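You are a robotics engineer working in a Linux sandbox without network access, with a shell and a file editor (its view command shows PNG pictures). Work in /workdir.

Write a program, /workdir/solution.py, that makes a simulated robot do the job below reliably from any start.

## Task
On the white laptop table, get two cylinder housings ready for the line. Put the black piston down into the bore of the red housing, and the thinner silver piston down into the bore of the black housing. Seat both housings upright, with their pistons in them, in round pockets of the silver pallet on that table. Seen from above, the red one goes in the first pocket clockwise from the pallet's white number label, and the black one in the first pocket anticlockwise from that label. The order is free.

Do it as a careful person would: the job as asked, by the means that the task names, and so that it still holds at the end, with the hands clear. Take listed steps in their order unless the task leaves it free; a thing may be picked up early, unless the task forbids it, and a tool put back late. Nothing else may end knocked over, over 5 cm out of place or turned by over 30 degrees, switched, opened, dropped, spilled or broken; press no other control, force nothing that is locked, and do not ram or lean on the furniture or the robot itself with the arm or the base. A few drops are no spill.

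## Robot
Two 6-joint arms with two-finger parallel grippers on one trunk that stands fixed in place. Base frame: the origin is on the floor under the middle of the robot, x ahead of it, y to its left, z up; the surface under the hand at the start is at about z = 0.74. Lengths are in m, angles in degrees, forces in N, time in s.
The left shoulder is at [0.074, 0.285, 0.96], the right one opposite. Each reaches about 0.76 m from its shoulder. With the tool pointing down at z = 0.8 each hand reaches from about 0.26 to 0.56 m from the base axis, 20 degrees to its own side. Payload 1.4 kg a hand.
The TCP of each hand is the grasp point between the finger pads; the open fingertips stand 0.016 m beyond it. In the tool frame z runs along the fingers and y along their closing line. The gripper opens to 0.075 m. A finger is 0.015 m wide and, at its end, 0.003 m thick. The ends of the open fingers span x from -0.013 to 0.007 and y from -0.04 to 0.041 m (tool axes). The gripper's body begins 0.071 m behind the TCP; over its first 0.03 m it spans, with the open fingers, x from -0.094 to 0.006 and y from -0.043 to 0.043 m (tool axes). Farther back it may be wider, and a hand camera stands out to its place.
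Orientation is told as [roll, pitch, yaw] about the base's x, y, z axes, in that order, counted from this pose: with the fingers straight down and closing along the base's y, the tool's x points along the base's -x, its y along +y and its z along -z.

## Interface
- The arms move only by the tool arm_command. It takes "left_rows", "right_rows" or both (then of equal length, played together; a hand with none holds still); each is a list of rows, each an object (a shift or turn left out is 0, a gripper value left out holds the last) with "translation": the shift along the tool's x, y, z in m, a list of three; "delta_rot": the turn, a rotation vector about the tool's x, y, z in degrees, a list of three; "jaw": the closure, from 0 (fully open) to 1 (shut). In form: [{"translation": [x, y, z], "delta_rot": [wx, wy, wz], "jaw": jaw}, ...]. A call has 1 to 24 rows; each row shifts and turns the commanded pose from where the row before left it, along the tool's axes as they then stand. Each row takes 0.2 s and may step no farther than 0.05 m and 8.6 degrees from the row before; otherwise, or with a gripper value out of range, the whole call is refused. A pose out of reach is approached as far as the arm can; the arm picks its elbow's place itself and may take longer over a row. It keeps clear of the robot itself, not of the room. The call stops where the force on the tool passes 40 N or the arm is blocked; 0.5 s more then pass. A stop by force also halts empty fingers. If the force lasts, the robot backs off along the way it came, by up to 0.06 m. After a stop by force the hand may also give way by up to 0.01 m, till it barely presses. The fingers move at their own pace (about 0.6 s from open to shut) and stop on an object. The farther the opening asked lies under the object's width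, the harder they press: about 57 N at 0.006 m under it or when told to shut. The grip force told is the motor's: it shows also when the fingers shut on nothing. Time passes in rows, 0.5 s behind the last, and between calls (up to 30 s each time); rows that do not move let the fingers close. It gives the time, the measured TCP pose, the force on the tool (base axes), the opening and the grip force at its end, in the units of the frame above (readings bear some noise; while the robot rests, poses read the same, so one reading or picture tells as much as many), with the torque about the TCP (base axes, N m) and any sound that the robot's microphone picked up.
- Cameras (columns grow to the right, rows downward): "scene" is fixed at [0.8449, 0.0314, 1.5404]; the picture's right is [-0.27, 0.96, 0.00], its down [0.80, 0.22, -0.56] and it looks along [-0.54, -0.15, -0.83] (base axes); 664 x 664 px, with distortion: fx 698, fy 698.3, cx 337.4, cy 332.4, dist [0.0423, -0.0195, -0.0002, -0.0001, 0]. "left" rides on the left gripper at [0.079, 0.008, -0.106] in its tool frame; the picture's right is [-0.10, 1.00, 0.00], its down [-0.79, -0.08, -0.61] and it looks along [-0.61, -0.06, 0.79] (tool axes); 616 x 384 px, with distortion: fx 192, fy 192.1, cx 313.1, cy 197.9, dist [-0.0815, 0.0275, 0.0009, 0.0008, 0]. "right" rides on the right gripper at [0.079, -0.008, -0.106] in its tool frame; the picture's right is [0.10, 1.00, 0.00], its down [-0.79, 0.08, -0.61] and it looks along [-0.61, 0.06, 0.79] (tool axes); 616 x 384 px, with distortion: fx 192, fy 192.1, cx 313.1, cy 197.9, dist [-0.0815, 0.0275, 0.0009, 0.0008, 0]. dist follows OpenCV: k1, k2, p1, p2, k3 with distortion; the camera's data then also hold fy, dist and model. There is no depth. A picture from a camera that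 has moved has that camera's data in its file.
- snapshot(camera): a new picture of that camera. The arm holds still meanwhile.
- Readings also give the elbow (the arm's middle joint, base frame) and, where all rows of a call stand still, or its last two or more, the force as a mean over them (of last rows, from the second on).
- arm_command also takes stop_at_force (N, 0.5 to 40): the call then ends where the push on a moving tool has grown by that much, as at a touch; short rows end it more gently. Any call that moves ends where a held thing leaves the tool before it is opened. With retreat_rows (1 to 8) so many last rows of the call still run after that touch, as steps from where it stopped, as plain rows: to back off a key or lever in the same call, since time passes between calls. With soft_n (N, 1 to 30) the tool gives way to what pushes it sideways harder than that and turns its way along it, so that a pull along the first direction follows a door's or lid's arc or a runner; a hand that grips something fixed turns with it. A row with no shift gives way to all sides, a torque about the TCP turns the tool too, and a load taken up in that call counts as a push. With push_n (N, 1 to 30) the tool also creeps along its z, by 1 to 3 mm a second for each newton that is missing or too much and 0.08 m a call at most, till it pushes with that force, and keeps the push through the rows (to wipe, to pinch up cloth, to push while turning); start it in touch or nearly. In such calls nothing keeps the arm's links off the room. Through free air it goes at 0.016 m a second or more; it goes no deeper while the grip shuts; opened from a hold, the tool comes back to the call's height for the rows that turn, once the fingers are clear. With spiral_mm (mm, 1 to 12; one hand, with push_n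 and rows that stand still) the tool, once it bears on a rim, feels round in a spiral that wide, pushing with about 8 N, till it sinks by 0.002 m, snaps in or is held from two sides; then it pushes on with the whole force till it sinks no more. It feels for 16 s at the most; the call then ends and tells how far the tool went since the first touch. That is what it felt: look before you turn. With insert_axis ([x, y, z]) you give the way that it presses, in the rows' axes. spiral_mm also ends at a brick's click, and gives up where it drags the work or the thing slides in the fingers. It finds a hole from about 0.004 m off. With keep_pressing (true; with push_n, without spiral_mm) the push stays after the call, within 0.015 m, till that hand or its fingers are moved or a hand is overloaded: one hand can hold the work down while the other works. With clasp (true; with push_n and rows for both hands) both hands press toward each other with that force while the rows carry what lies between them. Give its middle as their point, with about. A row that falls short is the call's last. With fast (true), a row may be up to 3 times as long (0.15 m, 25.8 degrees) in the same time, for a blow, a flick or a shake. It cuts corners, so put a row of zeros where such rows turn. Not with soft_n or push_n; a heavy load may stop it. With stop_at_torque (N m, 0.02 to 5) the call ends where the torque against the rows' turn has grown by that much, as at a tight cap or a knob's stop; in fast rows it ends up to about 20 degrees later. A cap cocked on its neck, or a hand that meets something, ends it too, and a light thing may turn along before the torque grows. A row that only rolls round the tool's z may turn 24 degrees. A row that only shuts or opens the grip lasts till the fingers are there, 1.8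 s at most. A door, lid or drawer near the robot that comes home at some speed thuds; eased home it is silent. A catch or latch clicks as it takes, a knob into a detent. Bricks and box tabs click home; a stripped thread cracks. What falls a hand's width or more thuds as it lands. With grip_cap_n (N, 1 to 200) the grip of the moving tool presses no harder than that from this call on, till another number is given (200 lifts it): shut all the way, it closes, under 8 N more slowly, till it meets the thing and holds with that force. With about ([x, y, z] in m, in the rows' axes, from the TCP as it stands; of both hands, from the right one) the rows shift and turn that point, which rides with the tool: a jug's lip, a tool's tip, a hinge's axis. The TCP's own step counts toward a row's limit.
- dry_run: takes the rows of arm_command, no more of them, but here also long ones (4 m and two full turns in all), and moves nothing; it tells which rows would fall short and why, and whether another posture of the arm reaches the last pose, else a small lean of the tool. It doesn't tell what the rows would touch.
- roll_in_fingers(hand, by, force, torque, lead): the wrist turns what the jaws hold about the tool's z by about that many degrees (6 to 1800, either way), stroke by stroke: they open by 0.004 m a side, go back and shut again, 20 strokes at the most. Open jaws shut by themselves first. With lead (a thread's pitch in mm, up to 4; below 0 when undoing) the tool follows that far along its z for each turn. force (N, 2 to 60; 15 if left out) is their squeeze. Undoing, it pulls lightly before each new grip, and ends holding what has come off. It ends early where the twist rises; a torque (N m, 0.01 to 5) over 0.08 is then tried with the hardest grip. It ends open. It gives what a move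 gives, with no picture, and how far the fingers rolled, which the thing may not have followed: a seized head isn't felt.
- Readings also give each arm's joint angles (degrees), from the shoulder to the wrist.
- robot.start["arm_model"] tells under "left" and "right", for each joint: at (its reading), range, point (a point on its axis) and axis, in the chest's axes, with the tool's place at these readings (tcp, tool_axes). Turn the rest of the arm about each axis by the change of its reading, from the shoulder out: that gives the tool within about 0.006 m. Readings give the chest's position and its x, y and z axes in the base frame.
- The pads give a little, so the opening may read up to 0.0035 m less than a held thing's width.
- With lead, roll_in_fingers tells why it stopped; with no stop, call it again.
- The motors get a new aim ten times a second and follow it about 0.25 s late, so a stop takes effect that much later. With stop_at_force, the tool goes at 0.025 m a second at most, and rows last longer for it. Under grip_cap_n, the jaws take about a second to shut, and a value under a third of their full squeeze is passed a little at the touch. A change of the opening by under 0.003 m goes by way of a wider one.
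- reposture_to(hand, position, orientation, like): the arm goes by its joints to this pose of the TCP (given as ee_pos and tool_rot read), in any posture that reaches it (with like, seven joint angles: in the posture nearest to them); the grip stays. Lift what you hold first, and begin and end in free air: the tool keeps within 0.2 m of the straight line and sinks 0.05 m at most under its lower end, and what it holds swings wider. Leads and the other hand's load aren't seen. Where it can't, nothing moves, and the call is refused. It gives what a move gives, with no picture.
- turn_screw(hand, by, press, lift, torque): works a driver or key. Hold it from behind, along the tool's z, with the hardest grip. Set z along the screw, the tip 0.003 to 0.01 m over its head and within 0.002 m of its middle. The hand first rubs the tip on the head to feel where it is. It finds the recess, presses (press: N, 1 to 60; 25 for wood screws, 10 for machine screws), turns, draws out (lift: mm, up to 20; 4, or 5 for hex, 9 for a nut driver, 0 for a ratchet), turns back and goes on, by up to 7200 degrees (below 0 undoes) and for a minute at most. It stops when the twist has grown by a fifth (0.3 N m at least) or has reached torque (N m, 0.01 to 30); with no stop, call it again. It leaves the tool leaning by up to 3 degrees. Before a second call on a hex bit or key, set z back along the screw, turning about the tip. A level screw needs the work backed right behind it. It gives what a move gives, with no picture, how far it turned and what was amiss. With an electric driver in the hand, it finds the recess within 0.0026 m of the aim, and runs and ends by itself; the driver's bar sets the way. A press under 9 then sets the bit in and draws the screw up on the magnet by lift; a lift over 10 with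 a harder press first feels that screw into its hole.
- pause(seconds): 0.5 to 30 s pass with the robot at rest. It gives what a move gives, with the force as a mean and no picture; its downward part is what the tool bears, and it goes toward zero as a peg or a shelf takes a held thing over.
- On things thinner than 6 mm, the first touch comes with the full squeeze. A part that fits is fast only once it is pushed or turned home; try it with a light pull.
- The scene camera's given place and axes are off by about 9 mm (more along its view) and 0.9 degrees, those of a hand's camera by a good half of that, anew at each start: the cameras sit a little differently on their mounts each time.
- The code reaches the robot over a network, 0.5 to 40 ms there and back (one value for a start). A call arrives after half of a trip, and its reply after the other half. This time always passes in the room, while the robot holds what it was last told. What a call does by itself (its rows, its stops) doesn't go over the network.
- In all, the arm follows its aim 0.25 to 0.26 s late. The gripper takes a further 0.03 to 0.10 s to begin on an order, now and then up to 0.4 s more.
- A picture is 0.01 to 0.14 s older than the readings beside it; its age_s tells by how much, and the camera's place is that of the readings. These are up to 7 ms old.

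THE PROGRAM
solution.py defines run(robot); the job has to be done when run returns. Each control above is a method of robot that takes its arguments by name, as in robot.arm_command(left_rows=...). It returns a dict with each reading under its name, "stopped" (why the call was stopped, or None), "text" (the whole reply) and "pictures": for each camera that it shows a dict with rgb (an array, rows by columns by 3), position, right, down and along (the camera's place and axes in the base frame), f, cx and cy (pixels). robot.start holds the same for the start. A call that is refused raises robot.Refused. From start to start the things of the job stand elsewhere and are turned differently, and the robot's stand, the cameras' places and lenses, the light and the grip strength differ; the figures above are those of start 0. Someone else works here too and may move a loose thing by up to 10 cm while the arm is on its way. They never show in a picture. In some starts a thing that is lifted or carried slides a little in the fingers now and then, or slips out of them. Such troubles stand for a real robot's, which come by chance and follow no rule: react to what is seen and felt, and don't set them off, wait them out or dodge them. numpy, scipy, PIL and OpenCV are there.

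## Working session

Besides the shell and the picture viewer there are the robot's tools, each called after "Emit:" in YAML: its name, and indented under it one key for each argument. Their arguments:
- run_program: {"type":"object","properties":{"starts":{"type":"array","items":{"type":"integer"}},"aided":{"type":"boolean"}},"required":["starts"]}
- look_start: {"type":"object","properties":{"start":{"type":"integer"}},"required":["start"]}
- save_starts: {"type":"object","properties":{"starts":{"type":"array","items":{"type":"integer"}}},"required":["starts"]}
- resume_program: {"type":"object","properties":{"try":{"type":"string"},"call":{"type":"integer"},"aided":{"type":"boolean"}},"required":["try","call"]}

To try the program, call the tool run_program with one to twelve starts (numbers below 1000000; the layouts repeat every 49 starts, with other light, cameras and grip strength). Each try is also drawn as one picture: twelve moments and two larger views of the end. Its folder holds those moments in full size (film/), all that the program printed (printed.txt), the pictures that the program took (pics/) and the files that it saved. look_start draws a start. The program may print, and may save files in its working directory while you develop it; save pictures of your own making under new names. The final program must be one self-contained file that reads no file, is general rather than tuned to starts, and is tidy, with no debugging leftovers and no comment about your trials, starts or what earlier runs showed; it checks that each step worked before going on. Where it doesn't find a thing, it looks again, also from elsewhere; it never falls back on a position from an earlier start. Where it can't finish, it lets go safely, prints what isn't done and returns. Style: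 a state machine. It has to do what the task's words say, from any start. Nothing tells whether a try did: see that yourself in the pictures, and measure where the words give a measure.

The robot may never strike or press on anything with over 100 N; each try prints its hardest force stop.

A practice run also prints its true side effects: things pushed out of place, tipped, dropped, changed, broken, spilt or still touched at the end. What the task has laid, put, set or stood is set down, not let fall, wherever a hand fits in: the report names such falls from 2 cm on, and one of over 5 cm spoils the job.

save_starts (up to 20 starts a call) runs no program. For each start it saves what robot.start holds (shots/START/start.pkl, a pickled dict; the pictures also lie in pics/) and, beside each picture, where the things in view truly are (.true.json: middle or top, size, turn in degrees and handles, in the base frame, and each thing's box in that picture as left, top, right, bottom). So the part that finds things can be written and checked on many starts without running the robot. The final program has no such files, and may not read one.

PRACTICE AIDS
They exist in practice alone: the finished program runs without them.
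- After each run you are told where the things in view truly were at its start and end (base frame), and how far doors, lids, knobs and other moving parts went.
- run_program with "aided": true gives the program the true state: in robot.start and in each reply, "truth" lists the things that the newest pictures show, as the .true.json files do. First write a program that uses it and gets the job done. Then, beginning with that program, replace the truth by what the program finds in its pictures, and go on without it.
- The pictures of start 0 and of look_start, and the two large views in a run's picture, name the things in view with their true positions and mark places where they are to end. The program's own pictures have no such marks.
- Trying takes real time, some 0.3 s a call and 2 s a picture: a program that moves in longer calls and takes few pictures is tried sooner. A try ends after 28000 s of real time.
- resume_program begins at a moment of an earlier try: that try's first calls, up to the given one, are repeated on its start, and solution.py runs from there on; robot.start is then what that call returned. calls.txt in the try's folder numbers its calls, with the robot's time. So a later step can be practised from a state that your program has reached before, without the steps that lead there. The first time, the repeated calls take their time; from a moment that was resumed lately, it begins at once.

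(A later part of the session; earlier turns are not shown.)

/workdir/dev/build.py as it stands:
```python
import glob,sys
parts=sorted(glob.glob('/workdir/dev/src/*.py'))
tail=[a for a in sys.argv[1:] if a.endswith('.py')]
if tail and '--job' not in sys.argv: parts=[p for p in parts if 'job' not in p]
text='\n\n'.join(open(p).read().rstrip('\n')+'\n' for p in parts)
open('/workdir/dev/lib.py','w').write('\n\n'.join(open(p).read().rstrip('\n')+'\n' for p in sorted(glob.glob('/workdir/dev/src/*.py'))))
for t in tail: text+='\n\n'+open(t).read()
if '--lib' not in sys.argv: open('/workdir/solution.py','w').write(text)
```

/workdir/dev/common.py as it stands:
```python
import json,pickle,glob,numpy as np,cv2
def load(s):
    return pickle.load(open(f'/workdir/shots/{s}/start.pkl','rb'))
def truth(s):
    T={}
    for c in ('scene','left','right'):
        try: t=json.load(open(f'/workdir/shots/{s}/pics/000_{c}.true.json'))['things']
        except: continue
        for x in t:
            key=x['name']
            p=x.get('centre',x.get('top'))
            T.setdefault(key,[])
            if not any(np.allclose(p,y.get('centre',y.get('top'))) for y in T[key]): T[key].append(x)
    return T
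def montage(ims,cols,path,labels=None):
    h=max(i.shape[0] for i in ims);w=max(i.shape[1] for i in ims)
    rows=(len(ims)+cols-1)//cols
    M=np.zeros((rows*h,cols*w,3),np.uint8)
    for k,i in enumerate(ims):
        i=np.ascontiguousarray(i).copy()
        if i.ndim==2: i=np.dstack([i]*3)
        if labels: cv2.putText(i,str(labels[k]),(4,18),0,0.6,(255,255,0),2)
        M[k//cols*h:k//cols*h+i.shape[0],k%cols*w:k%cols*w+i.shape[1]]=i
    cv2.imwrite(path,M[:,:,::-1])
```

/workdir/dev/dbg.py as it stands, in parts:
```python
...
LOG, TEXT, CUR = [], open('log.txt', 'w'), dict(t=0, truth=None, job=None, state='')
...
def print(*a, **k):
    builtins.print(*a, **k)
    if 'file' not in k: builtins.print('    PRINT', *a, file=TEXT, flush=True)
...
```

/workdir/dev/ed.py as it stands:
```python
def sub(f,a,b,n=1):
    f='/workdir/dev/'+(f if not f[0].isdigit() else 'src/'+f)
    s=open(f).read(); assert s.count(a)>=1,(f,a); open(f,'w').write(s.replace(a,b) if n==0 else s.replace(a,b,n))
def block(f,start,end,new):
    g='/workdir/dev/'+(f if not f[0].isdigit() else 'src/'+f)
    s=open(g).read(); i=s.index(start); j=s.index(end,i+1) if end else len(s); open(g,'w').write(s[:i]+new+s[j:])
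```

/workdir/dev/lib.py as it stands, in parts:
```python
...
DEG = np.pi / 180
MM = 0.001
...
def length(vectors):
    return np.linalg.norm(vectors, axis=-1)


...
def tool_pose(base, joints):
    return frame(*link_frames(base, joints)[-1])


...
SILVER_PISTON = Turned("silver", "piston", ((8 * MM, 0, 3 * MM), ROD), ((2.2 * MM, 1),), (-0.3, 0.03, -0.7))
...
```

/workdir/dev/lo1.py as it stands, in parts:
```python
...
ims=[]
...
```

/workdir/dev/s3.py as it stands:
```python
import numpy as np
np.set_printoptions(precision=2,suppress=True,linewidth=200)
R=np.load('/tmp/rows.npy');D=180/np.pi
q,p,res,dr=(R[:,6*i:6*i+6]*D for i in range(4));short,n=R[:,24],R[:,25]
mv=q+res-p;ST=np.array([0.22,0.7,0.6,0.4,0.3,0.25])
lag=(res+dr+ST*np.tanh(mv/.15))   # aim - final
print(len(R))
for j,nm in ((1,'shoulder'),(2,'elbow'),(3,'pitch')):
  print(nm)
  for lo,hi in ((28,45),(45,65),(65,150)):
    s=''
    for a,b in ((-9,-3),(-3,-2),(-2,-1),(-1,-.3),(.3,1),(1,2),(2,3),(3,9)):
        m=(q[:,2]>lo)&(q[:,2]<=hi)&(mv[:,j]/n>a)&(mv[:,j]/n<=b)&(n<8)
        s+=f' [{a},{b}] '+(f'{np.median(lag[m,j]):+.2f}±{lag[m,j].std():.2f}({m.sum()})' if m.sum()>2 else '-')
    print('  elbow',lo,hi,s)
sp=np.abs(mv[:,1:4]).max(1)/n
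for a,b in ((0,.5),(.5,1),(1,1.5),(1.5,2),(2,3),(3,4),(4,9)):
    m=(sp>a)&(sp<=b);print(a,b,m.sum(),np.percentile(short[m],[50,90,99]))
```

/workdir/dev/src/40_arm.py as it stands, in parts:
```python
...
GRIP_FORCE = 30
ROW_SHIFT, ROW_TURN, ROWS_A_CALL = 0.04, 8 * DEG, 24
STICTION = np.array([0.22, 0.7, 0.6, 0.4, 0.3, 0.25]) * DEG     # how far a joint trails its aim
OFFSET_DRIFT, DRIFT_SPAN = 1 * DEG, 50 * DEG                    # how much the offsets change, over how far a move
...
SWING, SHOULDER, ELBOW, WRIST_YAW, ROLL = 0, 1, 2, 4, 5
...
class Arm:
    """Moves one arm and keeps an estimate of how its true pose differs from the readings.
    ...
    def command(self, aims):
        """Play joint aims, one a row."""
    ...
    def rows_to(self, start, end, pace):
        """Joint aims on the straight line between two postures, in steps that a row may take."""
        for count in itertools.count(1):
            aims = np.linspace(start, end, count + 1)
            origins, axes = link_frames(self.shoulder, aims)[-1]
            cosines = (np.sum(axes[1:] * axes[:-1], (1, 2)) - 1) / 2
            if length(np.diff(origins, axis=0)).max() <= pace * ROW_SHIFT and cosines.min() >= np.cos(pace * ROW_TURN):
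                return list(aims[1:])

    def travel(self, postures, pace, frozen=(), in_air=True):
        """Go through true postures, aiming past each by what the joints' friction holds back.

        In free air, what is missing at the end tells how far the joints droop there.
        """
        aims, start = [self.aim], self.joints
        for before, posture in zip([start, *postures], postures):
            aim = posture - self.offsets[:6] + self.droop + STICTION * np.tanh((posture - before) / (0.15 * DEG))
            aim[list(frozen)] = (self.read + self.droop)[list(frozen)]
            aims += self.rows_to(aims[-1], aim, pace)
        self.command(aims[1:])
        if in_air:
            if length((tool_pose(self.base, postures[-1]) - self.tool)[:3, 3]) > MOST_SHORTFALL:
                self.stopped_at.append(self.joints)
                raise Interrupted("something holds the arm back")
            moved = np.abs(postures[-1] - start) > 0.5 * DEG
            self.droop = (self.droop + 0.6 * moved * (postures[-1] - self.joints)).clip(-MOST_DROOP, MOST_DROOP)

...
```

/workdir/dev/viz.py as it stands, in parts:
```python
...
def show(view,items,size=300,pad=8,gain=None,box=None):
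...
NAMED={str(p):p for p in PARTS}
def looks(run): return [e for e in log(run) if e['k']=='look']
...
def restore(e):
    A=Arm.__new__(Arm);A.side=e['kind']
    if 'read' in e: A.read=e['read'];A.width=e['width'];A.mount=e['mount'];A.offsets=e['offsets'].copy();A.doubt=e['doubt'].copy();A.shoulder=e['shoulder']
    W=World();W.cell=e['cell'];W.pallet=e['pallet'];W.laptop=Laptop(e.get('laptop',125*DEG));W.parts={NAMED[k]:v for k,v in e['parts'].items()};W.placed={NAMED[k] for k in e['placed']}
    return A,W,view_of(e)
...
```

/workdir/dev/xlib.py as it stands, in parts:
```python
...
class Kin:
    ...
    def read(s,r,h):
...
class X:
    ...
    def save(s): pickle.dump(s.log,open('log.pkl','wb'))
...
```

```bash
cd /workdir/dev && cat >> s3.py <<'E'
print()
m=(q[:,2]<48)&(n<12)&(mv[:,1]>1.5)
tang=lag[:,1]+.49*lag[:,2];tres=res[:,1]+.49*res[:,2];tdr=dr[:,1]+.49*dr[:,2];pit=lag[:,1:4].sum(1)
for i in np.flatnonzero(m)[np.argsort(sp[m])][::2]: print(f'sp {sp[i]:.1f} n {n[i]:.0f} elbow {q[i,2]:.0f} mv {mv[i,1:4].round(1)} lag {tang[i]:+.2f} pitchlag {pit[i]:+.2f} droop {tdr[i]:+.2f} {dr[i,1:4].sum():+.2f} res {tres[i]:+.2f} {res[i,1:4].sum():+.2f} short {short[i]:.0f}')
for a,b in ((0,2),(2,3.5),(3.5,9)):
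    k=m&(sp>a)&(sp<=b);print(a,b,k.sum(),tang[k].mean().round(2),tang[k].std().round(2),pit[k].mean().round(2),pit[k].std().round(2),np.percentile(short[k],[50,90]))
E
python s3.py | tail -48
```

```text
  elbow 65 150  [-9,-3] -0.75±0.21(4) [-3,-2] -0.61±0.33(7) [-2,-1] -0.75±0.34(32) [-1,-0.3] -0.59±0.38(84) [0.3,1] +0.21±0.38(363) [1,2] +0.41±0.40(48) [2,3] +0.56±0.61(10) [3,9] +0.67±0.21(7)
pitch
  elbow 28 45  [-9,-3] - [-3,-2] - [-2,-1] - [-1,-0.3] +0.09±0.59(10) [0.3,1] +0.79±0.76(15) [1,2] +1.11±0.81(39) [2,3] +1.51±1.43(16) [3,9] +0.20±1.44(7)
  elbow 45 65  [-9,-3] - [-3,-2] -0.35±0.63(7) [-2,-1] -0.35±0.42(118) [-1,-0.3] -0.21±0.35(86) [0.3,1] +0.33±0.46(83) [1,2] +0.65±0.49(35) [2,3] +0.74±0.30(4) [3,9] +0.75±0.26(3)
  elbow 65 150  [-9,-3] -0.47±0.17(6) [-3,-2] -0.52±0.42(15) [-2,-1] -0.34±0.35(455) [-1,-0.3] -0.25±0.34(158) [0.3,1] +0.35±0.30(65) [1,2] +0.51±0.25(24) [2,3] +0.25±0.17(4) [3,9] +0.59±0.34(3)
0 0.5 273 [2.14 5.47 8.03]
0.5 1 327 [2.34 5.17 9.24]
1 1.5 547 [1.95 4.27 8.2 ]
1.5 2 208 [ 2.14  5.22 11.33]
2 3 88 [2.73 7.5  9.65]
3 4 56 [ 1.94  8.81 20.03]
4 9 49 [ 3.37 14.52 22.99]

sp 0.9 n 3 elbow 31 mv [ 2.6 -2.7  2.7] lag +0.93 pitchlag +2.03 droop +0.79 +1.65 res -0.26 -0.12 short 3
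sp 1.5 n 8 elbow 48 mv [  8.7 -12.3   5.8] lag +0.59 pitchlag +0.66 droop +0.23 -0.01 res -0.04 +0.16 short 2
sp 1.6 n 10 elbow 48 mv [ 10.7 -16.2   5.4] lag +0.51 pitchlag +0.86 droop +0.11 -0.01 res -0.00 +0.37 short 2
sp 2.0 n 3 elbow 41 mv [ 5.1 -5.9  0.8] lag +0.83 pitchlag +1.36 droop +0.06 +0.29 res +0.37 +0.57 short 10
sp 3.0 n 4 elbow 39 mv [  8.4 -11.9   3.4] lag +0.59 pitchlag +0.92 droop +0.23 +0.30 res -0.05 +0.12 short 1
sp 3.0 n 4 elbow 44 mv [  8.8 -12.2   3.5] lag +0.54 pitchlag +1.07 droop +0.22 +0.23 res -0.09 +0.33 short 1
sp 3.2 n 1 elbow 35 mv [ 1.9 -3.2  3.1] lag +0.32 pitchlag +1.31 droop +0.09 +1.23 res -0.18 -0.42 short 4
sp 3.2 n 4 elbow 43 mv [  9.1 -13.    4.3] lag +0.58 pitchlag +0.89 droop +0.16 +0.25 res +0.02 +0.14 short 1
sp 3.3 n 1 elbow 38 mv [ 2.1 -3.3  2.6] lag +0.84 pitchlag +1.93 droop +0.44 +0.86 res -0.01 +0.57 short 9
sp 3.4 n 4 elbow 40 mv [  9.  -13.6   5.1] lag +0.41 pitchlag +0.51 droop +0.08 +0.06 res -0.08 -0.06 short 1
sp 3.5 n 4 elbow 42 mv [  9.  -13.9   4.9] lag +0.64 pitchlag +0.76 droop +0.32 +0.17 res -0.08 +0.09 short 1
sp 3.5 n 4 elbow 36 mv [  9.2 -13.9   5.1] lag +0.36 pitchlag +1.60 droop +0.11 +0.21 res -0.15 +0.89 short 2
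sp 3.6 n 4 elbow 37 mv [  8.8 -14.6   5.6] lag +0.36 pitchlag +1.53 droop -0.02 +0.28 res -0.03 +0.75 short 3
sp 3.6 n 3 elbow 38 mv [  7.7 -10.9   3.2] lag +0.46 pitchlag +0.33 droop +0.34 +0.32 res -0.29 -0.49 short 4
sp 3.7 n 1 elbow 36 mv [ 1.7 -3.7  2. ] lag +0.42 pitchlag +0.85 droop +0.01 +0.01 res +0.00 +0.34 short 2
sp 3.8 n 1 elbow 33 mv [ 2.  -3.8  2.6] lag +0.70 pitchlag +0.86 droop +0.33 +0.62 res -0.04 -0.26 short 2
sp 3.8 n 5 elbow 35 mv [ 12.4 -19.1   7.7] lag +0.73 pitchlag +1.71 droop -0.08 -0.24 res +0.41 +1.44 short 9
sp 3.9 n 4 elbow 45 mv [  9.7 -15.6   6. ] lag +0.62 pitchlag +0.47 droop +0.20 +0.09 res +0.01 -0.13 short 1
sp 4.0 n 1 elbow 36 mv [ 1.8 -4.   2.1] lag +0.42 pitchlag +0.47 droop +0.04 +0.03 res -0.03 -0.05 short 1
sp 4.0 n 3 elbow 42 mv [  9.2 -12.    3.9] lag +0.23 pitchlag +0.21 droop -0.27 -0.27 res +0.09 -0.02 short 1
sp 4.2 n 4 elbow 39 mv [ 10.1 -16.7   6.9] lag +0.61 pitchlag +1.61 droop +0.20 +0.32 res +0.01 +0.79 short 3
sp 4.3 n 3 elbow 47 mv [  9.5 -12.9   3.8] lag +0.57 pitchlag +0.76 droop -0.03 -0.25 res +0.20 +0.51 short 3
sp 4.4 n 2 elbow 44 mv [ 4.7 -8.8  4.7] lag +0.78 pitchlag +0.85 droop +0.33 -0.24 res +0.04 +0.58 short 2
sp 4.5 n 4 elbow 35 mv [ 10.2 -17.8   8.1] lag +1.20 pitchlag +2.70 droop +0.04 +0.23 res +0.76 +1.97 short 14
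sp 4.7 n 3 elbow 44 mv [  9.5 -14.1   5.1] lag +0.46 pitchlag +1.24 droop +0.18 +0.30 res -0.13 +0.44 short 1
sp 4.9 n 4 elbow 36 mv [ 11.6 -19.4   8.3] lag +0.49 pitchlag +0.98 droop -0.04 +0.08 res +0.12 +0.40 short 3
sp 5.0 n 3 elbow 43 mv [ 10.  -14.9   5.8] lag +0.70 pitchlag +0.61 droop -0.21 -0.17 res +0.51 +0.28 short 6
sp 5.4 n 2 elbow 31 mv [  6.8 -10.9   6.5] lag +0.71 pitchlag +0.65 droop -0.13 -0.21 res +0.43 +0.37 short 5
sp 5.7 n 3 elbow 40 mv [ 10.6 -17.    6.1] lag +0.37 pitchlag +0.53 droop +0.11 +0.10 res -0.15 -0.07 short 2
sp 6.5 n 3 elbow 37 mv [ 12.2 -19.5   7.7] lag +0.37 pitchlag +1.07 droop +0.05 +0.56 res -0.08 +0.01 short 3
sp 7.0 n 3 elbow 34 mv [ 12.  -20.9   9.3] lag +0.72 pitchlag +1.18 droop -0.16 -0.37 res +0.47 +1.05 short 9
sp 7.8 n 3 elbow 32 mv [ 13.9 -23.3  10.2] lag +0.97 pitchlag +1.10 droop -0.02 -0.28 res +0.59 +0.88 short 9
0 2 7 0.85 0.44 1.58 1.78 [ 2.42 13.61]
2 3.5 16 0.75 0.48 1.52 1.44 [ 2.51 12.98]
3.5 9 41 0.68 0.4 1.26 1.07 [ 4.02 14.29]
```

```bash
cd /workdir/dev && cat > l46.py <<'E'
from viz import *
from PIL import Image
L=looks('053_start136');ims=[]
for n in (36,37,38,39):
    A,W,v=restore(L[n]);S=NAMED['silver housing']
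    ims.append(show(v,[(SILVER_PISTON,W.parts[SILVER_PISTON]),(S,W.parts[S])],size=800,box=(308,192,308))[150:650])
    print(n,[(t['name'],t['centre']) for t in L[n]['truth'] if t['name'] in('large-bore housing','small piston') and t['centre'][0]>.6],W.parts[S][:3,3],W.parts[SILVER_PISTON][:3,3],v.eye)
Image.fromarray(np.vstack([np.hstack(ims[:2]),np.hstack(ims[2:])])).save('/tmp/a.png')
E
python l46.py
```

```text
36 [('small piston', [0.79, 0.244, 0.752]), ('large-bore housing', [0.728, 0.304, 0.752])] [0.72 0.28 0.74] [0.78 0.21 0.74] [0.59 0.32 0.84]
37 [('small piston', [0.79, 0.244, 0.752]), ('large-bore housing', [0.728, 0.304, 0.752])] [0.72 0.28 0.74] [0.78 0.21 0.74] [0.65 0.31 0.79]
38 [('small piston', [0.79, 0.244, 0.752]), ('large-bore housing', [0.728, 0.304, 0.752])] [0.72 0.28 0.74] [0.78 0.21 0.74] [0.68 0.3  0.78]
39 [('small piston', [0.79, 0.242, 0.752]), ('large-bore housing', [0.728, 0.304, 0.752])] [0.72 0.28 0.74] [0.78 0.21 0.74] [0.55 0.3  0.87]
```

View /tmp/a.png

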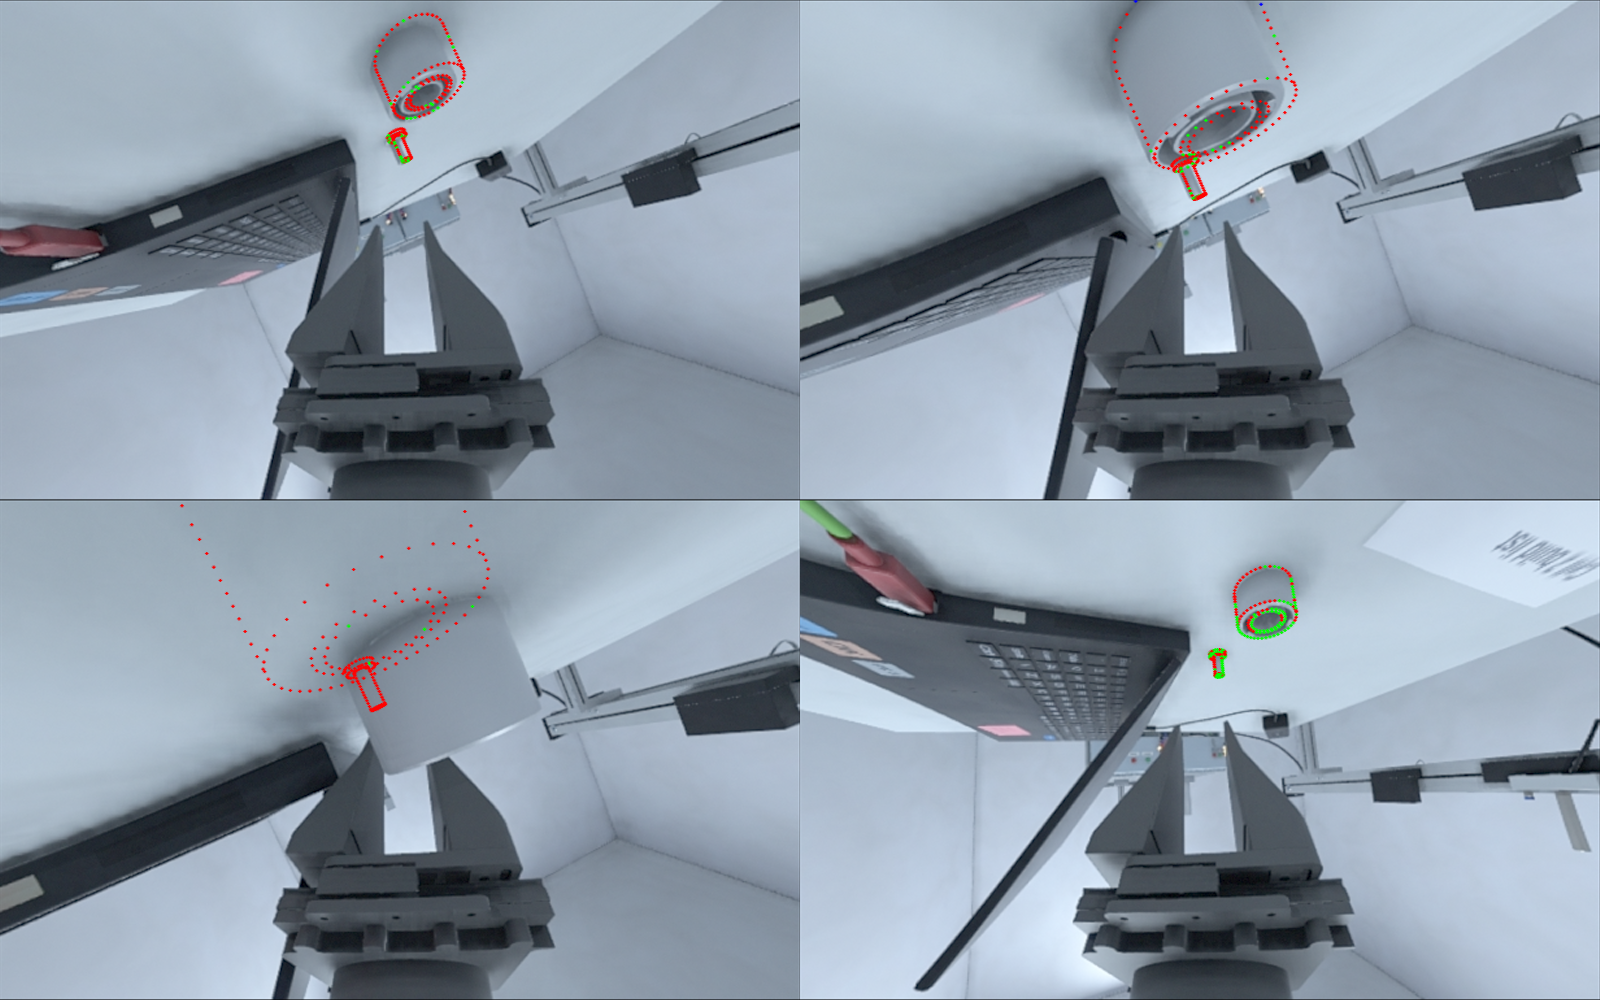

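```bash
cd /workdir && sed -n 154,163p runs/053_start136/calls.txt | cut -c1-200; cat > solution.py <<'E'
from PIL import Image
def run(robot):
    def say(tag, r): print(tag, r['time_s'], r['left_ee_pos'], r['left_tool_rot'], r['left_joint angles'], r['left_contact_force'], r['left_wrist_torque'])
    say('start', robot.start)
    for i in range(3):
        r = robot.snapshot(camera='left'); p = r['pictures']['left']
        print('snap', r.get('time_s'), r.get('left_ee_pos'), p['position'], p.get('age_s'))
        Image.fromarray(p['rgb']).save(f'p{i}.png')
        say('pause', robot.pause(seconds=0.5))
    Image.fromarray(robot.snapshot(camera='scene')['pictures']['scene']['rgb']).save('sc.png')
E
```

```text
154 262.2 s arm_command
155 263.1 s arm_command
156 266.1 s arm_command
157 266.1 s snapshot
158 267.2 s arm_command
159 267.2 s snapshot
160 268.4 s arm_command
161 269.4 s arm_command
162 270.1 s arm_command
163 270.8 s arm_command
```

Emit:
resume_program:
  try: "053_start136"
  call: 158
  aided: true

```text
start 136: the program ran to its end; ended at 271 s after 7 calls; force stops 0; side effects: laptop lid was changed; picture: runs/055_start136/film.png
truly, at the start (base frame, m): large piston middle [0.535, 0.423, 0.752], turned -3.0 degrees; housing red top [0.639, 0.286, 0.743], turned -147.0 degrees; small piston middle [0.79, 0.244, 0.752], turned -160.0 degrees; housing black top [0.5, 0.332, 0.743], turned 42.0 degrees; large-bore housing middle [0.639, 0.286, 0.752], turned -157.0 degrees; fourth pocket of pallet 04 top [0.383, 0.045, 0.777], turned -140.0 degrees; small-bore housing middle [0.5, 0.332, 0.752], turned 136.0 degrees; second pocket of pallet 04 top [0.455, -0.039, 0.777], turned -140.0 degrees; air pressure knob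 middle [0.263, 0.574, 0.943], turned to 180.0 degrees (shut 0.0, open 240.0); teaching pin middle [0.3, 0.581, 0.805], turned -135.0 degrees; carrier pallet middle [0.445, 0.025, 0.76], turned -140.0 degrees; large piston middle [0.381, 0.67, 0.818], turned -135.0 degrees; small piston middle [0.401, 0.65, 0.818], turned -135.0 degrees; small piston middle [0.419, 0.668, 0.818], turned -135.0 degrees; large piston middle [0.416, 0.705, 0.818], turned -135.0 degrees; small piston middle [0.436, 0.685, 0.818], turned -135.0 degrees
truly, at the end (base frame, m): large piston middle [0.381, 0.046, 0.792], turned -64.0 degrees; housing red top [0.382, 0.045, 0.78], turned 171.0 degrees; small piston middle [0.79, 0.244, 0.752], turned -160.0 degrees; housing black top [0.456, -0.04, 0.78], turned -4.0 degrees; large-bore housing middle [0.382, 0.045, 0.789], turned 161.0 degrees; fourth pocket of pallet 04 top [0.383, 0.045, 0.777], turned -139.0 degrees; small-bore housing middle [0.456, -0.04, 0.789], turned 90.0 degrees; second pocket of pallet 04 top [0.455, -0.04, 0.777], turned -139.0 degrees; large-bore housing middle [0.728, 0.304, 0.752], turned -135.0 degrees; laptop lid middle [0.8, 0.047, 0.868], turned to 52.7 degrees (shut 0.0, open 135.0); laptop middle [0.766, 0.016, 0.752], turned -47.0 degrees; charging lead middle [1.007, 0.157, 0.745]; charging plug middle [0.95, 0.023, 0.752], turned -47.0 degrees; paper sheet middle [0.689, 0.544, 0.74]; power brick middle [1.137, 0.243, 0.755], turned 173.0 degrees; network lead middle [0.434, 0.302, 0.745]
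truly, parts that move: air pressure knob turns from 0 (shut) to 240 (open) degrees: 180 at the start, 180 to 180 on the way, 180 at the end; network plug tab turns from 0 (shut) to 18 (open) degrees: -0 at the start, -0 to -0 on the way, -0 at the end; laptop lid turns from 0 (shut) to 135 (open) degrees: 125.1 at the start, 52.7 to 125.1 on the way, 52.7 at the end
start 267.2 [0.7857, 0.2412, 0.8046] [42.9, -54.6, -69.0] [2.9, 82.0, 0.0, 34.0, 0.1, 74.3, -33.3] [-16.8, 2.6, 4.4] [-0.05, -0.06, -0.1]
snap None None [0.6826 0.3234 0.7875] 0.041
pause 268.3 [0.7806, 0.2416, 0.7918] [39.8, -53.8, -66.4] [2.9, 82.7, 0.0, 33.9, 1.6, 74.4, -33.3] [-16.1, 1.3, 3.4] [0.07, -0.16, 0.01]
snap None None [0.6769 0.3234 0.7783] 0.05
pause 269.5 [0.7806, 0.2414, 0.7918] [39.8, -53.8, -66.4] [2.9, 82.7, 0.0, 33.9, 1.6, 74.4, -33.3] [-15.0, 0.9, 2.9] [0.0, -0.13, 0.01]
snap None None [0.6769 0.3233 0.7783] 0.05
pause 270.6 [0.7807, 0.2413, 0.7918] [39.8, -53.8, -66.5] [3.0, 82.7, 0.0, 33.8, 1.6, 74.4, -33.3] [-14.9, 2.1, 2.7] [0.03, -0.12, -0.01]
```

```bash
cp /workdir/dev/bak/solution_clean_054.py /workdir/solution.py; ls -t /workdir/runs | head -2
```

```text
055_start136
054_start332
```

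```bash
cd /workdir; cat > solution.py <<'E'
import numpy as np, cv2
def run(robot):
    def pic(): return np.float32(robot.snapshot(camera='left')['pictures']['left']['rgb'].mean(2)[60:300, 400:600])
    def mv(d, n, still=0):
        return robot.arm_command(left_rows=[{'translation': (np.array(d) / n).tolist()}] * n + [{}] * still)
    d = np.array([0.012, 0, 0.03])
    mv([-0.03, 0, -0.018], 10)
    for n, still in ((3, 0), (3, 0), (2, 0), (4, 0), (6, 0), (8, 0), (12, 0), (3, 1), (3, 2), (3, 3)):
        for sign in (1, -1):
            r = mv(sign * d, n, still); a = pic(); s = robot.pause(seconds=0.5); b = pic()
            print(n, still, sign, 'elbow', s['left_joint angles'][3], 'settle mm', np.round(1000 * (np.array(s['left_ee_pos']) - r['left_ee_pos']), 1), 'px', np.round(cv2.phaseCorrelate(a, b)[0], 1), s['left_ee_pos'])
E
```

```text
(no output)
```

Emit:
resume_program:
  try: "053_start136"
  call: 157
  aided: true

```text
start 136: the program ran to its end; ended at 321 s after 81 calls; force stops 0; side effects: laptop lid was changed; picture: runs/056_start136/film.png
truly, at the start (base frame, m): large piston middle [0.535, 0.423, 0.752], turned -3.0 degrees; housing red top [0.639, 0.286, 0.743], turned -147.0 degrees; small piston middle [0.79, 0.244, 0.752], turned -160.0 degrees; housing black top [0.5, 0.332, 0.743], turned 42.0 degrees; large-bore housing middle [0.639, 0.286, 0.752], turned -157.0 degrees; fourth pocket of pallet 04 top [0.383, 0.045, 0.777], turned -140.0 degrees; small-bore housing middle [0.5, 0.332, 0.752], turned 136.0 degrees; second pocket of pallet 04 top [0.455, -0.039, 0.777], turned -140.0 degrees; air pressure knob middle [0.263, 0.574, 0.943], turned to 180.0 degrees (shut 0.0, open 240.0); teaching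 pin middle [0.3, 0.581, 0.805], turned -135.0 degrees; carrier pallet middle [0.445, 0.025, 0.76], turned -140.0 degrees; large piston middle [0.381, 0.67, 0.818], turned -135.0 degrees; small piston middle [0.401, 0.65, 0.818], turned -135.0 degrees; small piston middle [0.419, 0.668, 0.818], turned -135.0 degrees; large piston middle [0.416, 0.705, 0.818], turned -135.0 degrees; small piston middle [0.436, 0.685, 0.818], turned -135.0 degrees
truly, at the end (base frame, m): small piston middle [0.79, 0.244, 0.752], turned -160.0 degrees; housing black top [0.456, -0.04, 0.78], turned -4.0 degrees; small-bore housing middle [0.456, -0.04, 0.789], turned 90.0 degrees; second pocket of pallet 04 top [0.455, -0.04, 0.777], turned -139.0 degrees; large-bore housing middle [0.728, 0.304, 0.752], turned -135.0 degrees; network plug tab middle [0.604, 0.132, 0.765], turned to -0.0 degrees (shut 0.0, open 18.0); network plug middle [0.603, 0.132, 0.754], turned -47.0 degrees; laptop lid middle [0.8, 0.047, 0.868], turned to 52.7 degrees (shut 0.0, open 135.0); laptop middle [0.766, 0.016, 0.752], turned -47.0 degrees; charging lead middle [1.007, 0.157, 0.745]; charging plug middle [0.95, 0.023, 0.752], turned -47.0 degrees; paper sheet middle [0.689, 0.544, 0.74]; network lead middle [0.434, 0.302, 0.745]; power brick middle [1.137, 0.243, 0.755], turned 173.0 degrees; carrier pallet middle [0.445, 0.024, 0.76], turned -139.0 degrees
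truly, parts that move: air pressure knob turns from 0 (shut) to 240 (open) degrees: 180 at the start, 180 to 180 on the way, 180 at the end; network plug tab turns from 0 (shut) to 18 (open) degrees: -0 at the start, -0 to -0 on the way, -0 at the end; laptop lid turns from 0 (shut) to 135 (open) degrees: 125.1 at the start, 52.7 to 125.1 on the way, 52.7 at the end
3 0 1 elbow 38.8 settle mm [ 1.  -0.1  2.8] px [ -3.8 -10.3] [0.7752, 0.2309, 0.8156]
3 0 -1 elbow 54.2 settle mm [-1.8  0.2 -4. ] px [ 4.9 12.5] [0.7532, 0.2324, 0.8301]
3 0 1 elbow 38.4 settle mm [ 0.7 -0.1  1.6] px [ -4.2 -11.4] [0.7761, 0.2296, 0.8168]
3 0 -1 elbow 54.4 settle mm [-1.3  0.1 -2.3] px [ 4.7 12.3] [0.7538, 0.2314, 0.8335]
2 0 1 elbow 40.0 settle mm [-1.2 -0.1 -1.5] px [ -3.8 -10.4] [0.7748, 0.2288, 0.8204]
2 0 -1 elbow 54.9 settle mm [-0.3 -0.3 -1.5] px [ 4.  10.5] [0.751, 0.2312, 0.8276]
4 0 1 elbow 38.9 settle mm [-0.1  0.  -0.1] px [-1.9 -6.2] [0.7747, 0.2292, 0.8135]
4 0 -1 elbow 54.2 settle mm [-1.1  0.  -2.4] px [1.7 5.6] [0.7524, 0.2311, 0.8281]
6 0 1 elbow 38.4 settle mm [ 2.2 -0.1  5.9] px [-1.2 -4.1] [0.7763, 0.2289, 0.8195]
6 0 -1 elbow 55.0 settle mm [-0.1  0.  -0.3] px [-0.  -0.1] [0.7485, 0.2321, 0.8195]
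8 0 1 elbow 38.6 settle mm [ 0.4 -0.1  0.8] px [-0.2 -0.7] [0.776, 0.2285, 0.8183]
8 0 -1 elbow 54.9 settle mm [ 0.   0.  -0.1] px [-0. -0.] [0.7501, 0.2317, 0.8228]
12 0 1 elbow 38.8 settle mm [0.  0.  0.2] px [-0. -0.] [0.7763, 0.2289, 0.8196]
12 0 -1 elbow 54.4 settle mm [-0.1  0.  -0.2] px [-0. -0.] [0.7505, 0.2317, 0.8222]
3 1 1 elbow 38.7 settle mm [ 2.2 -0.1  4.9] px [-3.5 -9.1] [0.7745, 0.2295, 0.8133]
3 1 -1 elbow 54.3 settle mm [-2.1 -0.1 -3.6] px [2.9 7.6] [0.7526, 0.2315, 0.83]
3 2 1 elbow 39.4 settle mm [0.9 0.3 1.4] px [-0.4 -1.7] [0.775, 0.2293, 0.8172]
3 2 -1 elbow 54.7 settle mm [-2.4 -0.1 -4.6] px [1.1 4. ] [0.751, 0.2316, 0.8266]
3 3 1 elbow 38.5 settle mm [0.1 0.  0.1] px [-0.  -0.2] [0.775, 0.2289, 0.8145]
3 3 -1 elbow 54.4 settle mm [-0.1  0.  -0.1] px [0.  0.1] [0.7523, 0.2311, 0.8305]
```

```bash
cp /workdir/solution.py /tmp/exp.py; cp /workdir/dev/bak/solution_clean_054.py /workdir/solution.py
```

```text
(no output)
```

```bash
cd /workdir/dev && cat > /tmp/e.py <<'E'
from ed import *
sub('40_arm.py','''ROW_SHIFT, ROW_TURN, ROWS_A_CALL = 0.04, 8 * DEG, 24
''','''ROW_SHIFT, ROW_TURN, ROW_BEND, ROWS_A_CALL = 0.04, 8 * DEG, 5 * DEG, 24
CALM_PACE, ROWS_TO_REST = 0.3, 3                                # a brisker move leaves the soft arm quivering
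''')
sub('40_arm.py','''        for count in itertools.count(1):
''','''        for count in itertools.count(1 + int(abs(end - start)[ELBOW] / (max(pace, CALM_PACE) * ROW_BEND))):
''')
sub('40_arm.py','''        self.command(aims[1:])
        if in_air:
''','''        self.command(aims[1:] + aims[-1:] * ROWS_TO_REST * (pace > CALM_PACE))
        if in_air:
''')
E
PYTHONPATH=.:$PYTHONPATH python /tmp/e.py
cat > wob.py <<'E'
_look = Arm.look
def look2(A):
    v = _look(A); R = A.robot.r
    s = R.pause(seconds=0.5); b = R.snapshot(camera=A.side)['pictures'][A.side]['rgb']
    g = lambda im: np.float32(im.mean(2)[10:170, 100:520])
    px = cv2.phaseCorrelate(g(v.rgb), g(b), cv2.createHanningWindow((420, 160), cv2.CV_32F))[0]
    say(f"    WOBBLE {CUR['state']} elbow {A.read[2]/DEG:.0f} px {np.hypot(*px):.1f} mm {length(s[A.side + '_ee_pos'] - tool_pose(A.shoulder, A.read)[:3, 3])/MM:.1f}")
    return v
Arm.look = look2
E
cat dbg.py wob.py > dbgf.py; python build.py dbgf.py --job
```

```text
(no output)
```

Emit:
run_program:
  starts: [332,514,8,0]
  aided: true

```text
start 332: the program ran to its end; ended at 876 s after 532 calls; force stops 2, the hardest at 40 N; side effects: none; picture: runs/057_start332/film.png
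truly, at the start (base frame, m): large piston middle [0.534, 0.423, 0.752], turned -3.0 degrees; housing red top [0.639, 0.286, 0.743], turned -147.0 degrees; small piston middle [0.79, 0.244, 0.752], turned -160.0 degrees; housing black top [0.5, 0.332, 0.743], turned 42.0 degrees; large-bore housing middle [0.639, 0.286, 0.752], turned -157.0 degrees; fourth pocket of pallet 04 top [0.383, 0.045, 0.777], turned -140.0 degrees; small-bore housing middle [0.5, 0.332, 0.752], turned 136.0 degrees; second pocket of pallet 04 top [0.455, -0.039, 0.777], turned -140.0 degrees; air pressure knob middle [0.263, 0.574, 0.943], turned to 180.0 degrees (shut 0.0, open 240.0); carrier pallet middle [0.445, 0.025, 0.76], turned -140.0 degrees; teaching pin middle [0.3, 0.581, 0.805], turned -135.0 degrees; large piston middle [0.381, 0.67, 0.818], turned -135.0 degrees; small piston middle [0.401, 0.65, 0.818], turned -135.0 degrees; small piston middle [0.418, 0.668, 0.818], turned -135.0 degrees; large piston middle [0.416, 0.705, 0.818], turned -135.0 degrees; small piston middle [0.436, 0.685, 0.818], turned -135.0 degrees
truly, at the end (base frame, m): large piston middle [0.381, 0.046, 0.792], turned -52.0 degrees; housing red top [0.382, 0.046, 0.78], turned 173.0 degrees; small piston middle [0.816, 0.245, 0.752], turned -169.0 degrees; housing black top [0.455, -0.04, 0.78], turned -61.0 degrees; large-bore housing middle [0.382, 0.046, 0.789], turned 163.0 degrees; fourth pocket of pallet 04 top [0.383, 0.045, 0.777], turned -140.0 degrees; small-bore housing middle [0.455, -0.04, 0.789], turned 33.0 degrees; second pocket of pallet 04 top [0.455, -0.039, 0.777], turned -140.0 degrees; teaching pin middle [0.3, 0.581, 0.805], turned -135.0 degrees; network lead middle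 [0.434, 0.302, 0.745]
truly, parts that move: air pressure knob turns from 0 (shut) to 240 (open) degrees: 180 at the start, 180 to 180 on the way, 180 at the end; network plug tab turns from 0 (shut) to 18 (open) degrees: -0 at the start, -0 to -0 on the way, -0 at the end; laptop lid turns from 0 (shut) to 135 (open) degrees: 125.1 at the start, 51.7 to 125.1 on the way, 124.4 at the end
grip: stopped in row 1 (left hand): the force on the tool passed its limit at 40 N (the readings are from after the stop); the commanded pose is now the measured one
grip: stopped in row 1 (left hand): the force on the tool passed its limit at 40 N (the readings are from after the stop); the commanded pose is now the measured one
Not done: the silver piston is not in its place.

start 514: the program ran to its end; ended at 349 s after 292 calls; force stops 0; side effects: none; picture: runs/057_start514/film.png
truly, at the start (base frame, m): large piston middle [0.741, -0.13, 0.752], turned -40.0 degrees; housing red top [0.561, -0.257, 0.743], turned -174.0 degrees; small piston middle [0.535, -0.322, 0.752], turned -43.0 degrees; housing black top [0.605, -0.325, 0.743], turned -173.0 degrees; large-bore housing middle [0.561, -0.257, 0.752], turned 176.0 degrees; fourth pocket of pallet 04 top [0.399, -0.168, 0.777], turned -43.0 degrees; small-bore housing middle [0.605, -0.325, 0.752], turned -79.0 degrees; second pocket of pallet 04 top [0.475, -0.087, 0.777], turned -43.0 degrees; carrier pallet middle [0.412, -0.104, 0.76], turned -43.0 degrees; network plug tab middle [0.379, -0.285, 0.765], turned to -0.0 degrees (shut 0.0, open 18.0); network plug middle [0.379, -0.285, 0.754], turned -137.0 degrees; laptop middle [0.263, -0.448, 0.752], turned -137.0 degrees;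 network lead middle [0.549, -0.116, 0.745]; laptop lid middle [0.394, -0.588, 0.869], turned to 125.1 degrees (shut 0.0, open 135.0); large-bore housing middle [0.552, -0.41, 0.752], turned 135.0 degrees
truly, at the end (base frame, m): large piston middle [0.399, -0.169, 0.792], turned -55.0 degrees; housing red top [0.399, -0.169, 0.78], turned -156.0 degrees; small piston middle [0.475, -0.087, 0.792], turned -18.0 degrees; housing black top [0.476, -0.086, 0.78], turned -155.0 degrees; large-bore housing middle [0.399, -0.169, 0.789], turned -166.0 degrees; fourth pocket of pallet 04 top [0.399, -0.168, 0.777], turned -43.0 degrees; small-bore housing middle [0.476, -0.086, 0.789], turned -61.0 degrees; second pocket of pallet 04 top [0.475, -0.087, 0.777], turned -43.0 degrees; laptop lid middle [0.394, -0.588, 0.869], turned to 125.1 degrees (shut 0.0, open 135.0); laptop middle [0.263, -0.448, 0.752], turned -137.0 degrees; network plug tab middle [0.379, -0.285, 0.765], turned to -0.0 degrees (shut 0.0, open 18.0); network plug middle [0.379, -0.285, 0.754], turned -137.0 degrees
truly, parts that move: network plug tab turns from 0 (shut) to 18 (open) degrees: -0 at the start, -0 to -0 on the way, -0 at the end; laptop lid turns from 0 (shut) to 135 (open) degrees: 125.1 at the start, 125.1 to 125.1 on the way, 125.1 at the end; air pressure knob turns from 0 (shut) to 240 (open) degrees: 180 at the start, 180 to 180 on the way, 180 at the end
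Done: both housings are in their pockets, each with its piston.

start 8: the program ran to its end; ended at 330 s after 264 calls; force stops 0; side effects: none; picture: runs/057_start8/film.png
truly, at the start (base frame, m): large piston middle [0.714, -0.096, 0.752], turned -177.0 degrees; housing red top [0.58, -0.279, 0.743], turned -59.0 degrees; small piston middle [0.524, -0.438, 0.752], turned 98.0 degrees; housing black top [0.444, -0.175, 0.743], turned -90.0 degrees; large-bore housing middle [0.58, -0.279, 0.752], turned -69.0 degrees; fourth pocket of pallet 04 top [0.426, -0.037, 0.777], turned 12.0 degrees; small-bore housing middle [0.444, -0.175, 0.752], turned 4.0 degrees; second pocket of pallet 04 top [0.402, 0.072, 0.777], turned 12.0 degrees; network plug tab middle [0.344, -0.25, 0.765], turned to -0.0 degrees (shut 0.0, open 18.0); network plug middle [0.344, -0.25, 0.754], turned -137.0 degrees; carrier pallet middle [0.381, 0.011, 0.76], turned 12.0 degrees; laptop middle [0.228, -0.413, 0.752], turned -137.0 degrees; laptop lid middle [0.358, -0.553, 0.869], turned to 125.1 degrees (shut 0.0, open 135.0); large-bore housing middle [0.516, -0.375, 0.752], turned 135.0 degrees; network lead middle [0.514, -0.081, 0.745]
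truly, at the end (base frame, m): large piston middle [0.427, -0.036, 0.792], turned -125.0 degrees; housing red top [0.426, -0.036, 0.78], turned -4.0 degrees; small piston middle [0.402, 0.071, 0.792], turned -144.0 degrees; housing black top [0.402, 0.071, 0.78], turned -26.0 degrees; large-bore housing middle [0.426, -0.036, 0.789], turned -14.0 degrees; fourth pocket of pallet 04 top [0.426, -0.037, 0.777], turned 13.0 degrees; small-bore housing middle [0.402, 0.071, 0.789], turned 68.0 degrees; second pocket of pallet 04 top [0.402, 0.072, 0.777], turned 13.0 degrees; laptop lid middle [0.358, -0.553, 0.869], turned to 125.1 degrees (shut 0.0, open 135.0); laptop middle [0.228, -0.413, 0.752], turned -137.0 degrees; network plug tab middle [0.344, -0.25, 0.765], turned to -0.0 degrees (shut 0.0, open 18.0); network plug middle [0.344, -0.25, 0.754], turned -137.0 degrees
truly, parts that move: network plug tab turns from 0 (shut) to 18 (open) degrees: -0 at the start, -0 to -0 on the way, -0 at the end; laptop lid turns from 0 (shut) to 135 (open) degrees: 125.1 at the start, 125.1 to 125.1 on the way, 125.1 at the end; air pressure knob turns from 0 (shut) to 240 (open) degrees: 180 at the start, 180 to 180 on the way, 180 at the end
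the red housing is not seated
Done: both housings are in their pockets, each with its piston.

start 0: the program ran to its end; ended at 273 s after 212 calls; force stops 0; side effects: none; picture: runs/057_start0/film.png
truly, at the start (base frame, m): large piston middle [0.654, -0.234, 0.752], turned -20.0 degrees; housing red top [0.497, -0.279, 0.743], turned -120.0 degrees; small piston middle [0.449, -0.339, 0.752], turned -133.0 degrees; housing black top [0.462, -0.214, 0.743], turned -99.0 degrees; large-bore housing middle [0.497, -0.279, 0.752], turned -130.0 degrees; fourth pocket of pallet 04 top [0.367, -0.044, 0.777], turned -20.0 degrees; small-bore housing middle [0.462, -0.214, 0.752], turned -5.0 degrees; second pocket of pallet 04 top [0.405, 0.061, 0.777], turned -20.0 degrees; carrier pallet middle [0.354, 0.021, 0.76], turned -20.0 degrees; network plug tab middle [0.308, -0.285, 0.765], turned to -0.0 degrees (shut 0.0, open 18.0); network plug middle [0.309, -0.285, 0.754], turned -137.0 degrees; laptop middle [0.192, -0.448, 0.752], turned -137.0 degrees; network lead middle [0.479, -0.116, 0.745]; large-bore housing middle [0.481, -0.41, 0.752], turned 135.0 degrees; laptop lid middle [0.323, -0.588, 0.869], turned to 125.1 degrees (shut 0.0, open 135.0)
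truly, at the end (base frame, m): large piston middle [0.366, -0.044, 0.792], turned 9.0 degrees; housing red top [0.367, -0.044, 0.78], turned -74.0 degrees; small piston middle [0.404, 0.06, 0.792], turned -73.0 degrees; housing black top [0.404, 0.06, 0.78], turned -64.0 degrees; large-bore housing middle [0.367, -0.044, 0.789], turned -84.0 degrees; fourth pocket of pallet 04 top [0.367, -0.044, 0.777], turned -20.0 degrees; small-bore housing middle [0.404, 0.06, 0.789], turned 30.0 degrees; second pocket of pallet 04 top [0.405, 0.061, 0.777], turned -20.0 degrees; laptop lid middle [0.323, -0.588, 0.869], turned to 125.1 degrees (shut 0.0, open 135.0); laptop middle [0.192, -0.448, 0.752], turned -137.0 degrees; network plug tab middle [0.308, -0.285, 0.765], turned to -0.0 degrees (shut 0.0, open 18.0); network plug middle [0.309, -0.285, 0.754], turned -137.0 degrees; large-bore housing middle [0.481, -0.41, 0.752], turned 135.0 degrees
truly, parts that move: network plug tab turns from 0 (shut) to 18 (open) degrees: -0 at the start, -0 to -0 on the way, -0 at the end; laptop lid turns from 0 (shut) to 135 (open) degrees: 125.1 at the start, 125.1 to 125.1 on the way, 125.1 at the end; air pressure knob turns from 0 (shut) to 240 (open) degrees: 180 at the start, 180 to 180 on the way, 180 at the end
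Done: both housings are in their pockets, each with its piston.
```

```bash
cp /workdir/dev/bak/solution_clean_054.py /workdir/solution.py; cd /workdir/runs; for d in 057_*; do echo $d $(grep -c WOBBLE $d/log.txt); grep WOBBLE $d/log.txt | awk '$6>0.6||$8>1.2'; done
```

```text
057_start0 34
    WOBBLE approach elbow 59 px 0.8 mm 0.4
    WOBBLE approach elbow 67 px 1.4 mm 0.1
057_start332 79
    WOBBLE approach elbow 51 px 0.7 mm 0.1
    WOBBLE approach elbow 50 px 1.2 mm 0.6
    WOBBLE approach elbow 31 px 1.5 mm 0.6
    WOBBLE approach elbow 55 px 2.2 mm 0.8
    WOBBLE approach elbow 32 px 9.2 mm 0.3
    WOBBLE approach elbow 31 px 2.7 mm 4.3
057_start514 45
    WOBBLE align elbow 93 px 1.7 mm 0.9
    WOBBLE approach elbow 70 px 1.4 mm 0.6
    WOBBLE approach elbow 111 px 0.9 mm 0.4
    WOBBLE align elbow 131 px 1.9 mm 1.2
    WOBBLE align elbow 112 px 0.7 mm 0.5
057_start8 42
    WOBBLE approach elbow 60 px 2.3 mm 1.5
    WOBBLE align elbow 70 px 0.8 mm 0.9
    WOBBLE align elbow 74 px 1.1 mm 0.6
```

```bash
cd /workdir/dev; awk '/approach silver/{f=1} f' /workdir/runs/057_start332/log.txt | grep -E "grasp|look|part |correct|short|shut|grip sil|PRINT" | cut -c1-130 | sed 's/offs.*//' | head -75
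```

```text
    grasp cost 0.0 lean 40 skew 0 far [ 0.  0. 60.] at [506.5 359.7 740. ] tilt 0
    look 19 left
    part False moved [0. 0. 0.] tilt 0
    look 20 left
    look 21 left
    look 22 scene
    look 23 left
    part True moved [-13.2   3.2  -0.4] tilt 89
    grasp cost 30.4 lean -39 skew -45 far [-12.6 -24.8  75.1] at [441.3 128.  748. ] tilt 89
    look 24 left
    part None moved [0. 0. 0.] tilt 89
    look 25 left
    part None moved [0. 0. 0.] tilt 89
    look 26 left
    look 27 left
    short by 10 [-0.  -0.2 -1.3  0.8  0.1  0.3]
    look 28 left
    look 29 left
    look 30 left
    look 31 left
    look 32 left
    look 33 left
    short by 8 [ 0.1 -0.9 -0.   0.1  0.  -0.3]
    look 34 left
    correct sup 0.87 ev 123 dev [-2.  -1.6  2.7] 
    look 35 left
    correct sup 0.85 ev 120 dev [0.1 0.7 0.1] 
    look 36 left
    correct sup 0.87 ev 121 dev [ 0.2  0.1 -0.8] 
    look 37 left
    part None moved [0. 0. 0.] tilt 89
    look 38 left
    look 39 left
    look 40 scene
    look 41 left
    correct sup 0.43 ev 22 dev [0.9] 
    part True moved [-1.8 -2.1  0. ] tilt 0
    short by 9 [ 0.  -0.8 -0.1 -0.1  0.1  0.2]
    look 42 left
    correct sup 0.83 ev 126 dev [-1.3  1.2  0.2] 
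    look 43 left
    correct sup 0.88 ev 135 dev [-8.5  2.7  3.9] 
    look 44 left
    correct sup 0.53 ev 31 dev [1.3] 
    part True moved [4.5 2.7 0. ] tilt 0
    grasp cost 14.1 lean 57 skew 18 far [-65.4  48.   90.9] at [797.3 248.3 740. ] tilt 0
    short by 11 [-0.  -1.1  0.4 -0.3  0.   0.2]
    look 45 left
    correct sup 0.56 ev 35 dev [-1.9  1.8  0.8] 
    part True moved [ 0.1 -0.1  0. ] tilt 0
    look 46 left
    correct sup 0.46 ev 24 dev [ 1.   3.5 -0.3] 
    part True moved [-0.2  0.   0. ] tilt 0
    look 47 left
    part None moved [0. 0. 0.] tilt 0
 477.7 c183 grip silver piston l w24.6 q[-4. 86. 27.  4. 13. 29.] cpu81
    grasp error (tool) [-2.5  2.1  1.8]
    shut () w 6.9 F 0.2 dt 2.8
    shut () w 0.1 F 0.2 dt 1.8
    short by 12 [-0.  -0.9  0.2 -0.9  0.1 -0.1]
    look 48 left
    correct sup 0.57 ev 35 dev [0.4] 
    part True moved [  8.5 -16.6   0. ] tilt 0
    grasp cost 23.5 lean 52 skew -39 far [-74.2  79.5  60.4] at [805.7 231.7 740. ] tilt 0
    look 49 left
    correct sup 0.52 ev 29 dev [ 2.8 -2.5  0.3] 
    part True moved [-0.2  0.1  0. ] tilt 0
    short by 9 [-0.2  0.5  0.2  0.1 -0.2  0.2]
    look 50 left
    part None moved [0. 0. 0.] tilt 0
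    look 51 left
    part None moved [0. 0. 0.] tilt 0
 527.0 c208 grip silver piston l w24.1 q[ -3.  88.  29.  -1.   2. -45.] cpu90
    grasp error (tool) [-1.4 -1.1  2.9]
    shut () w 7.4 F 0.0 dt 3.6
```

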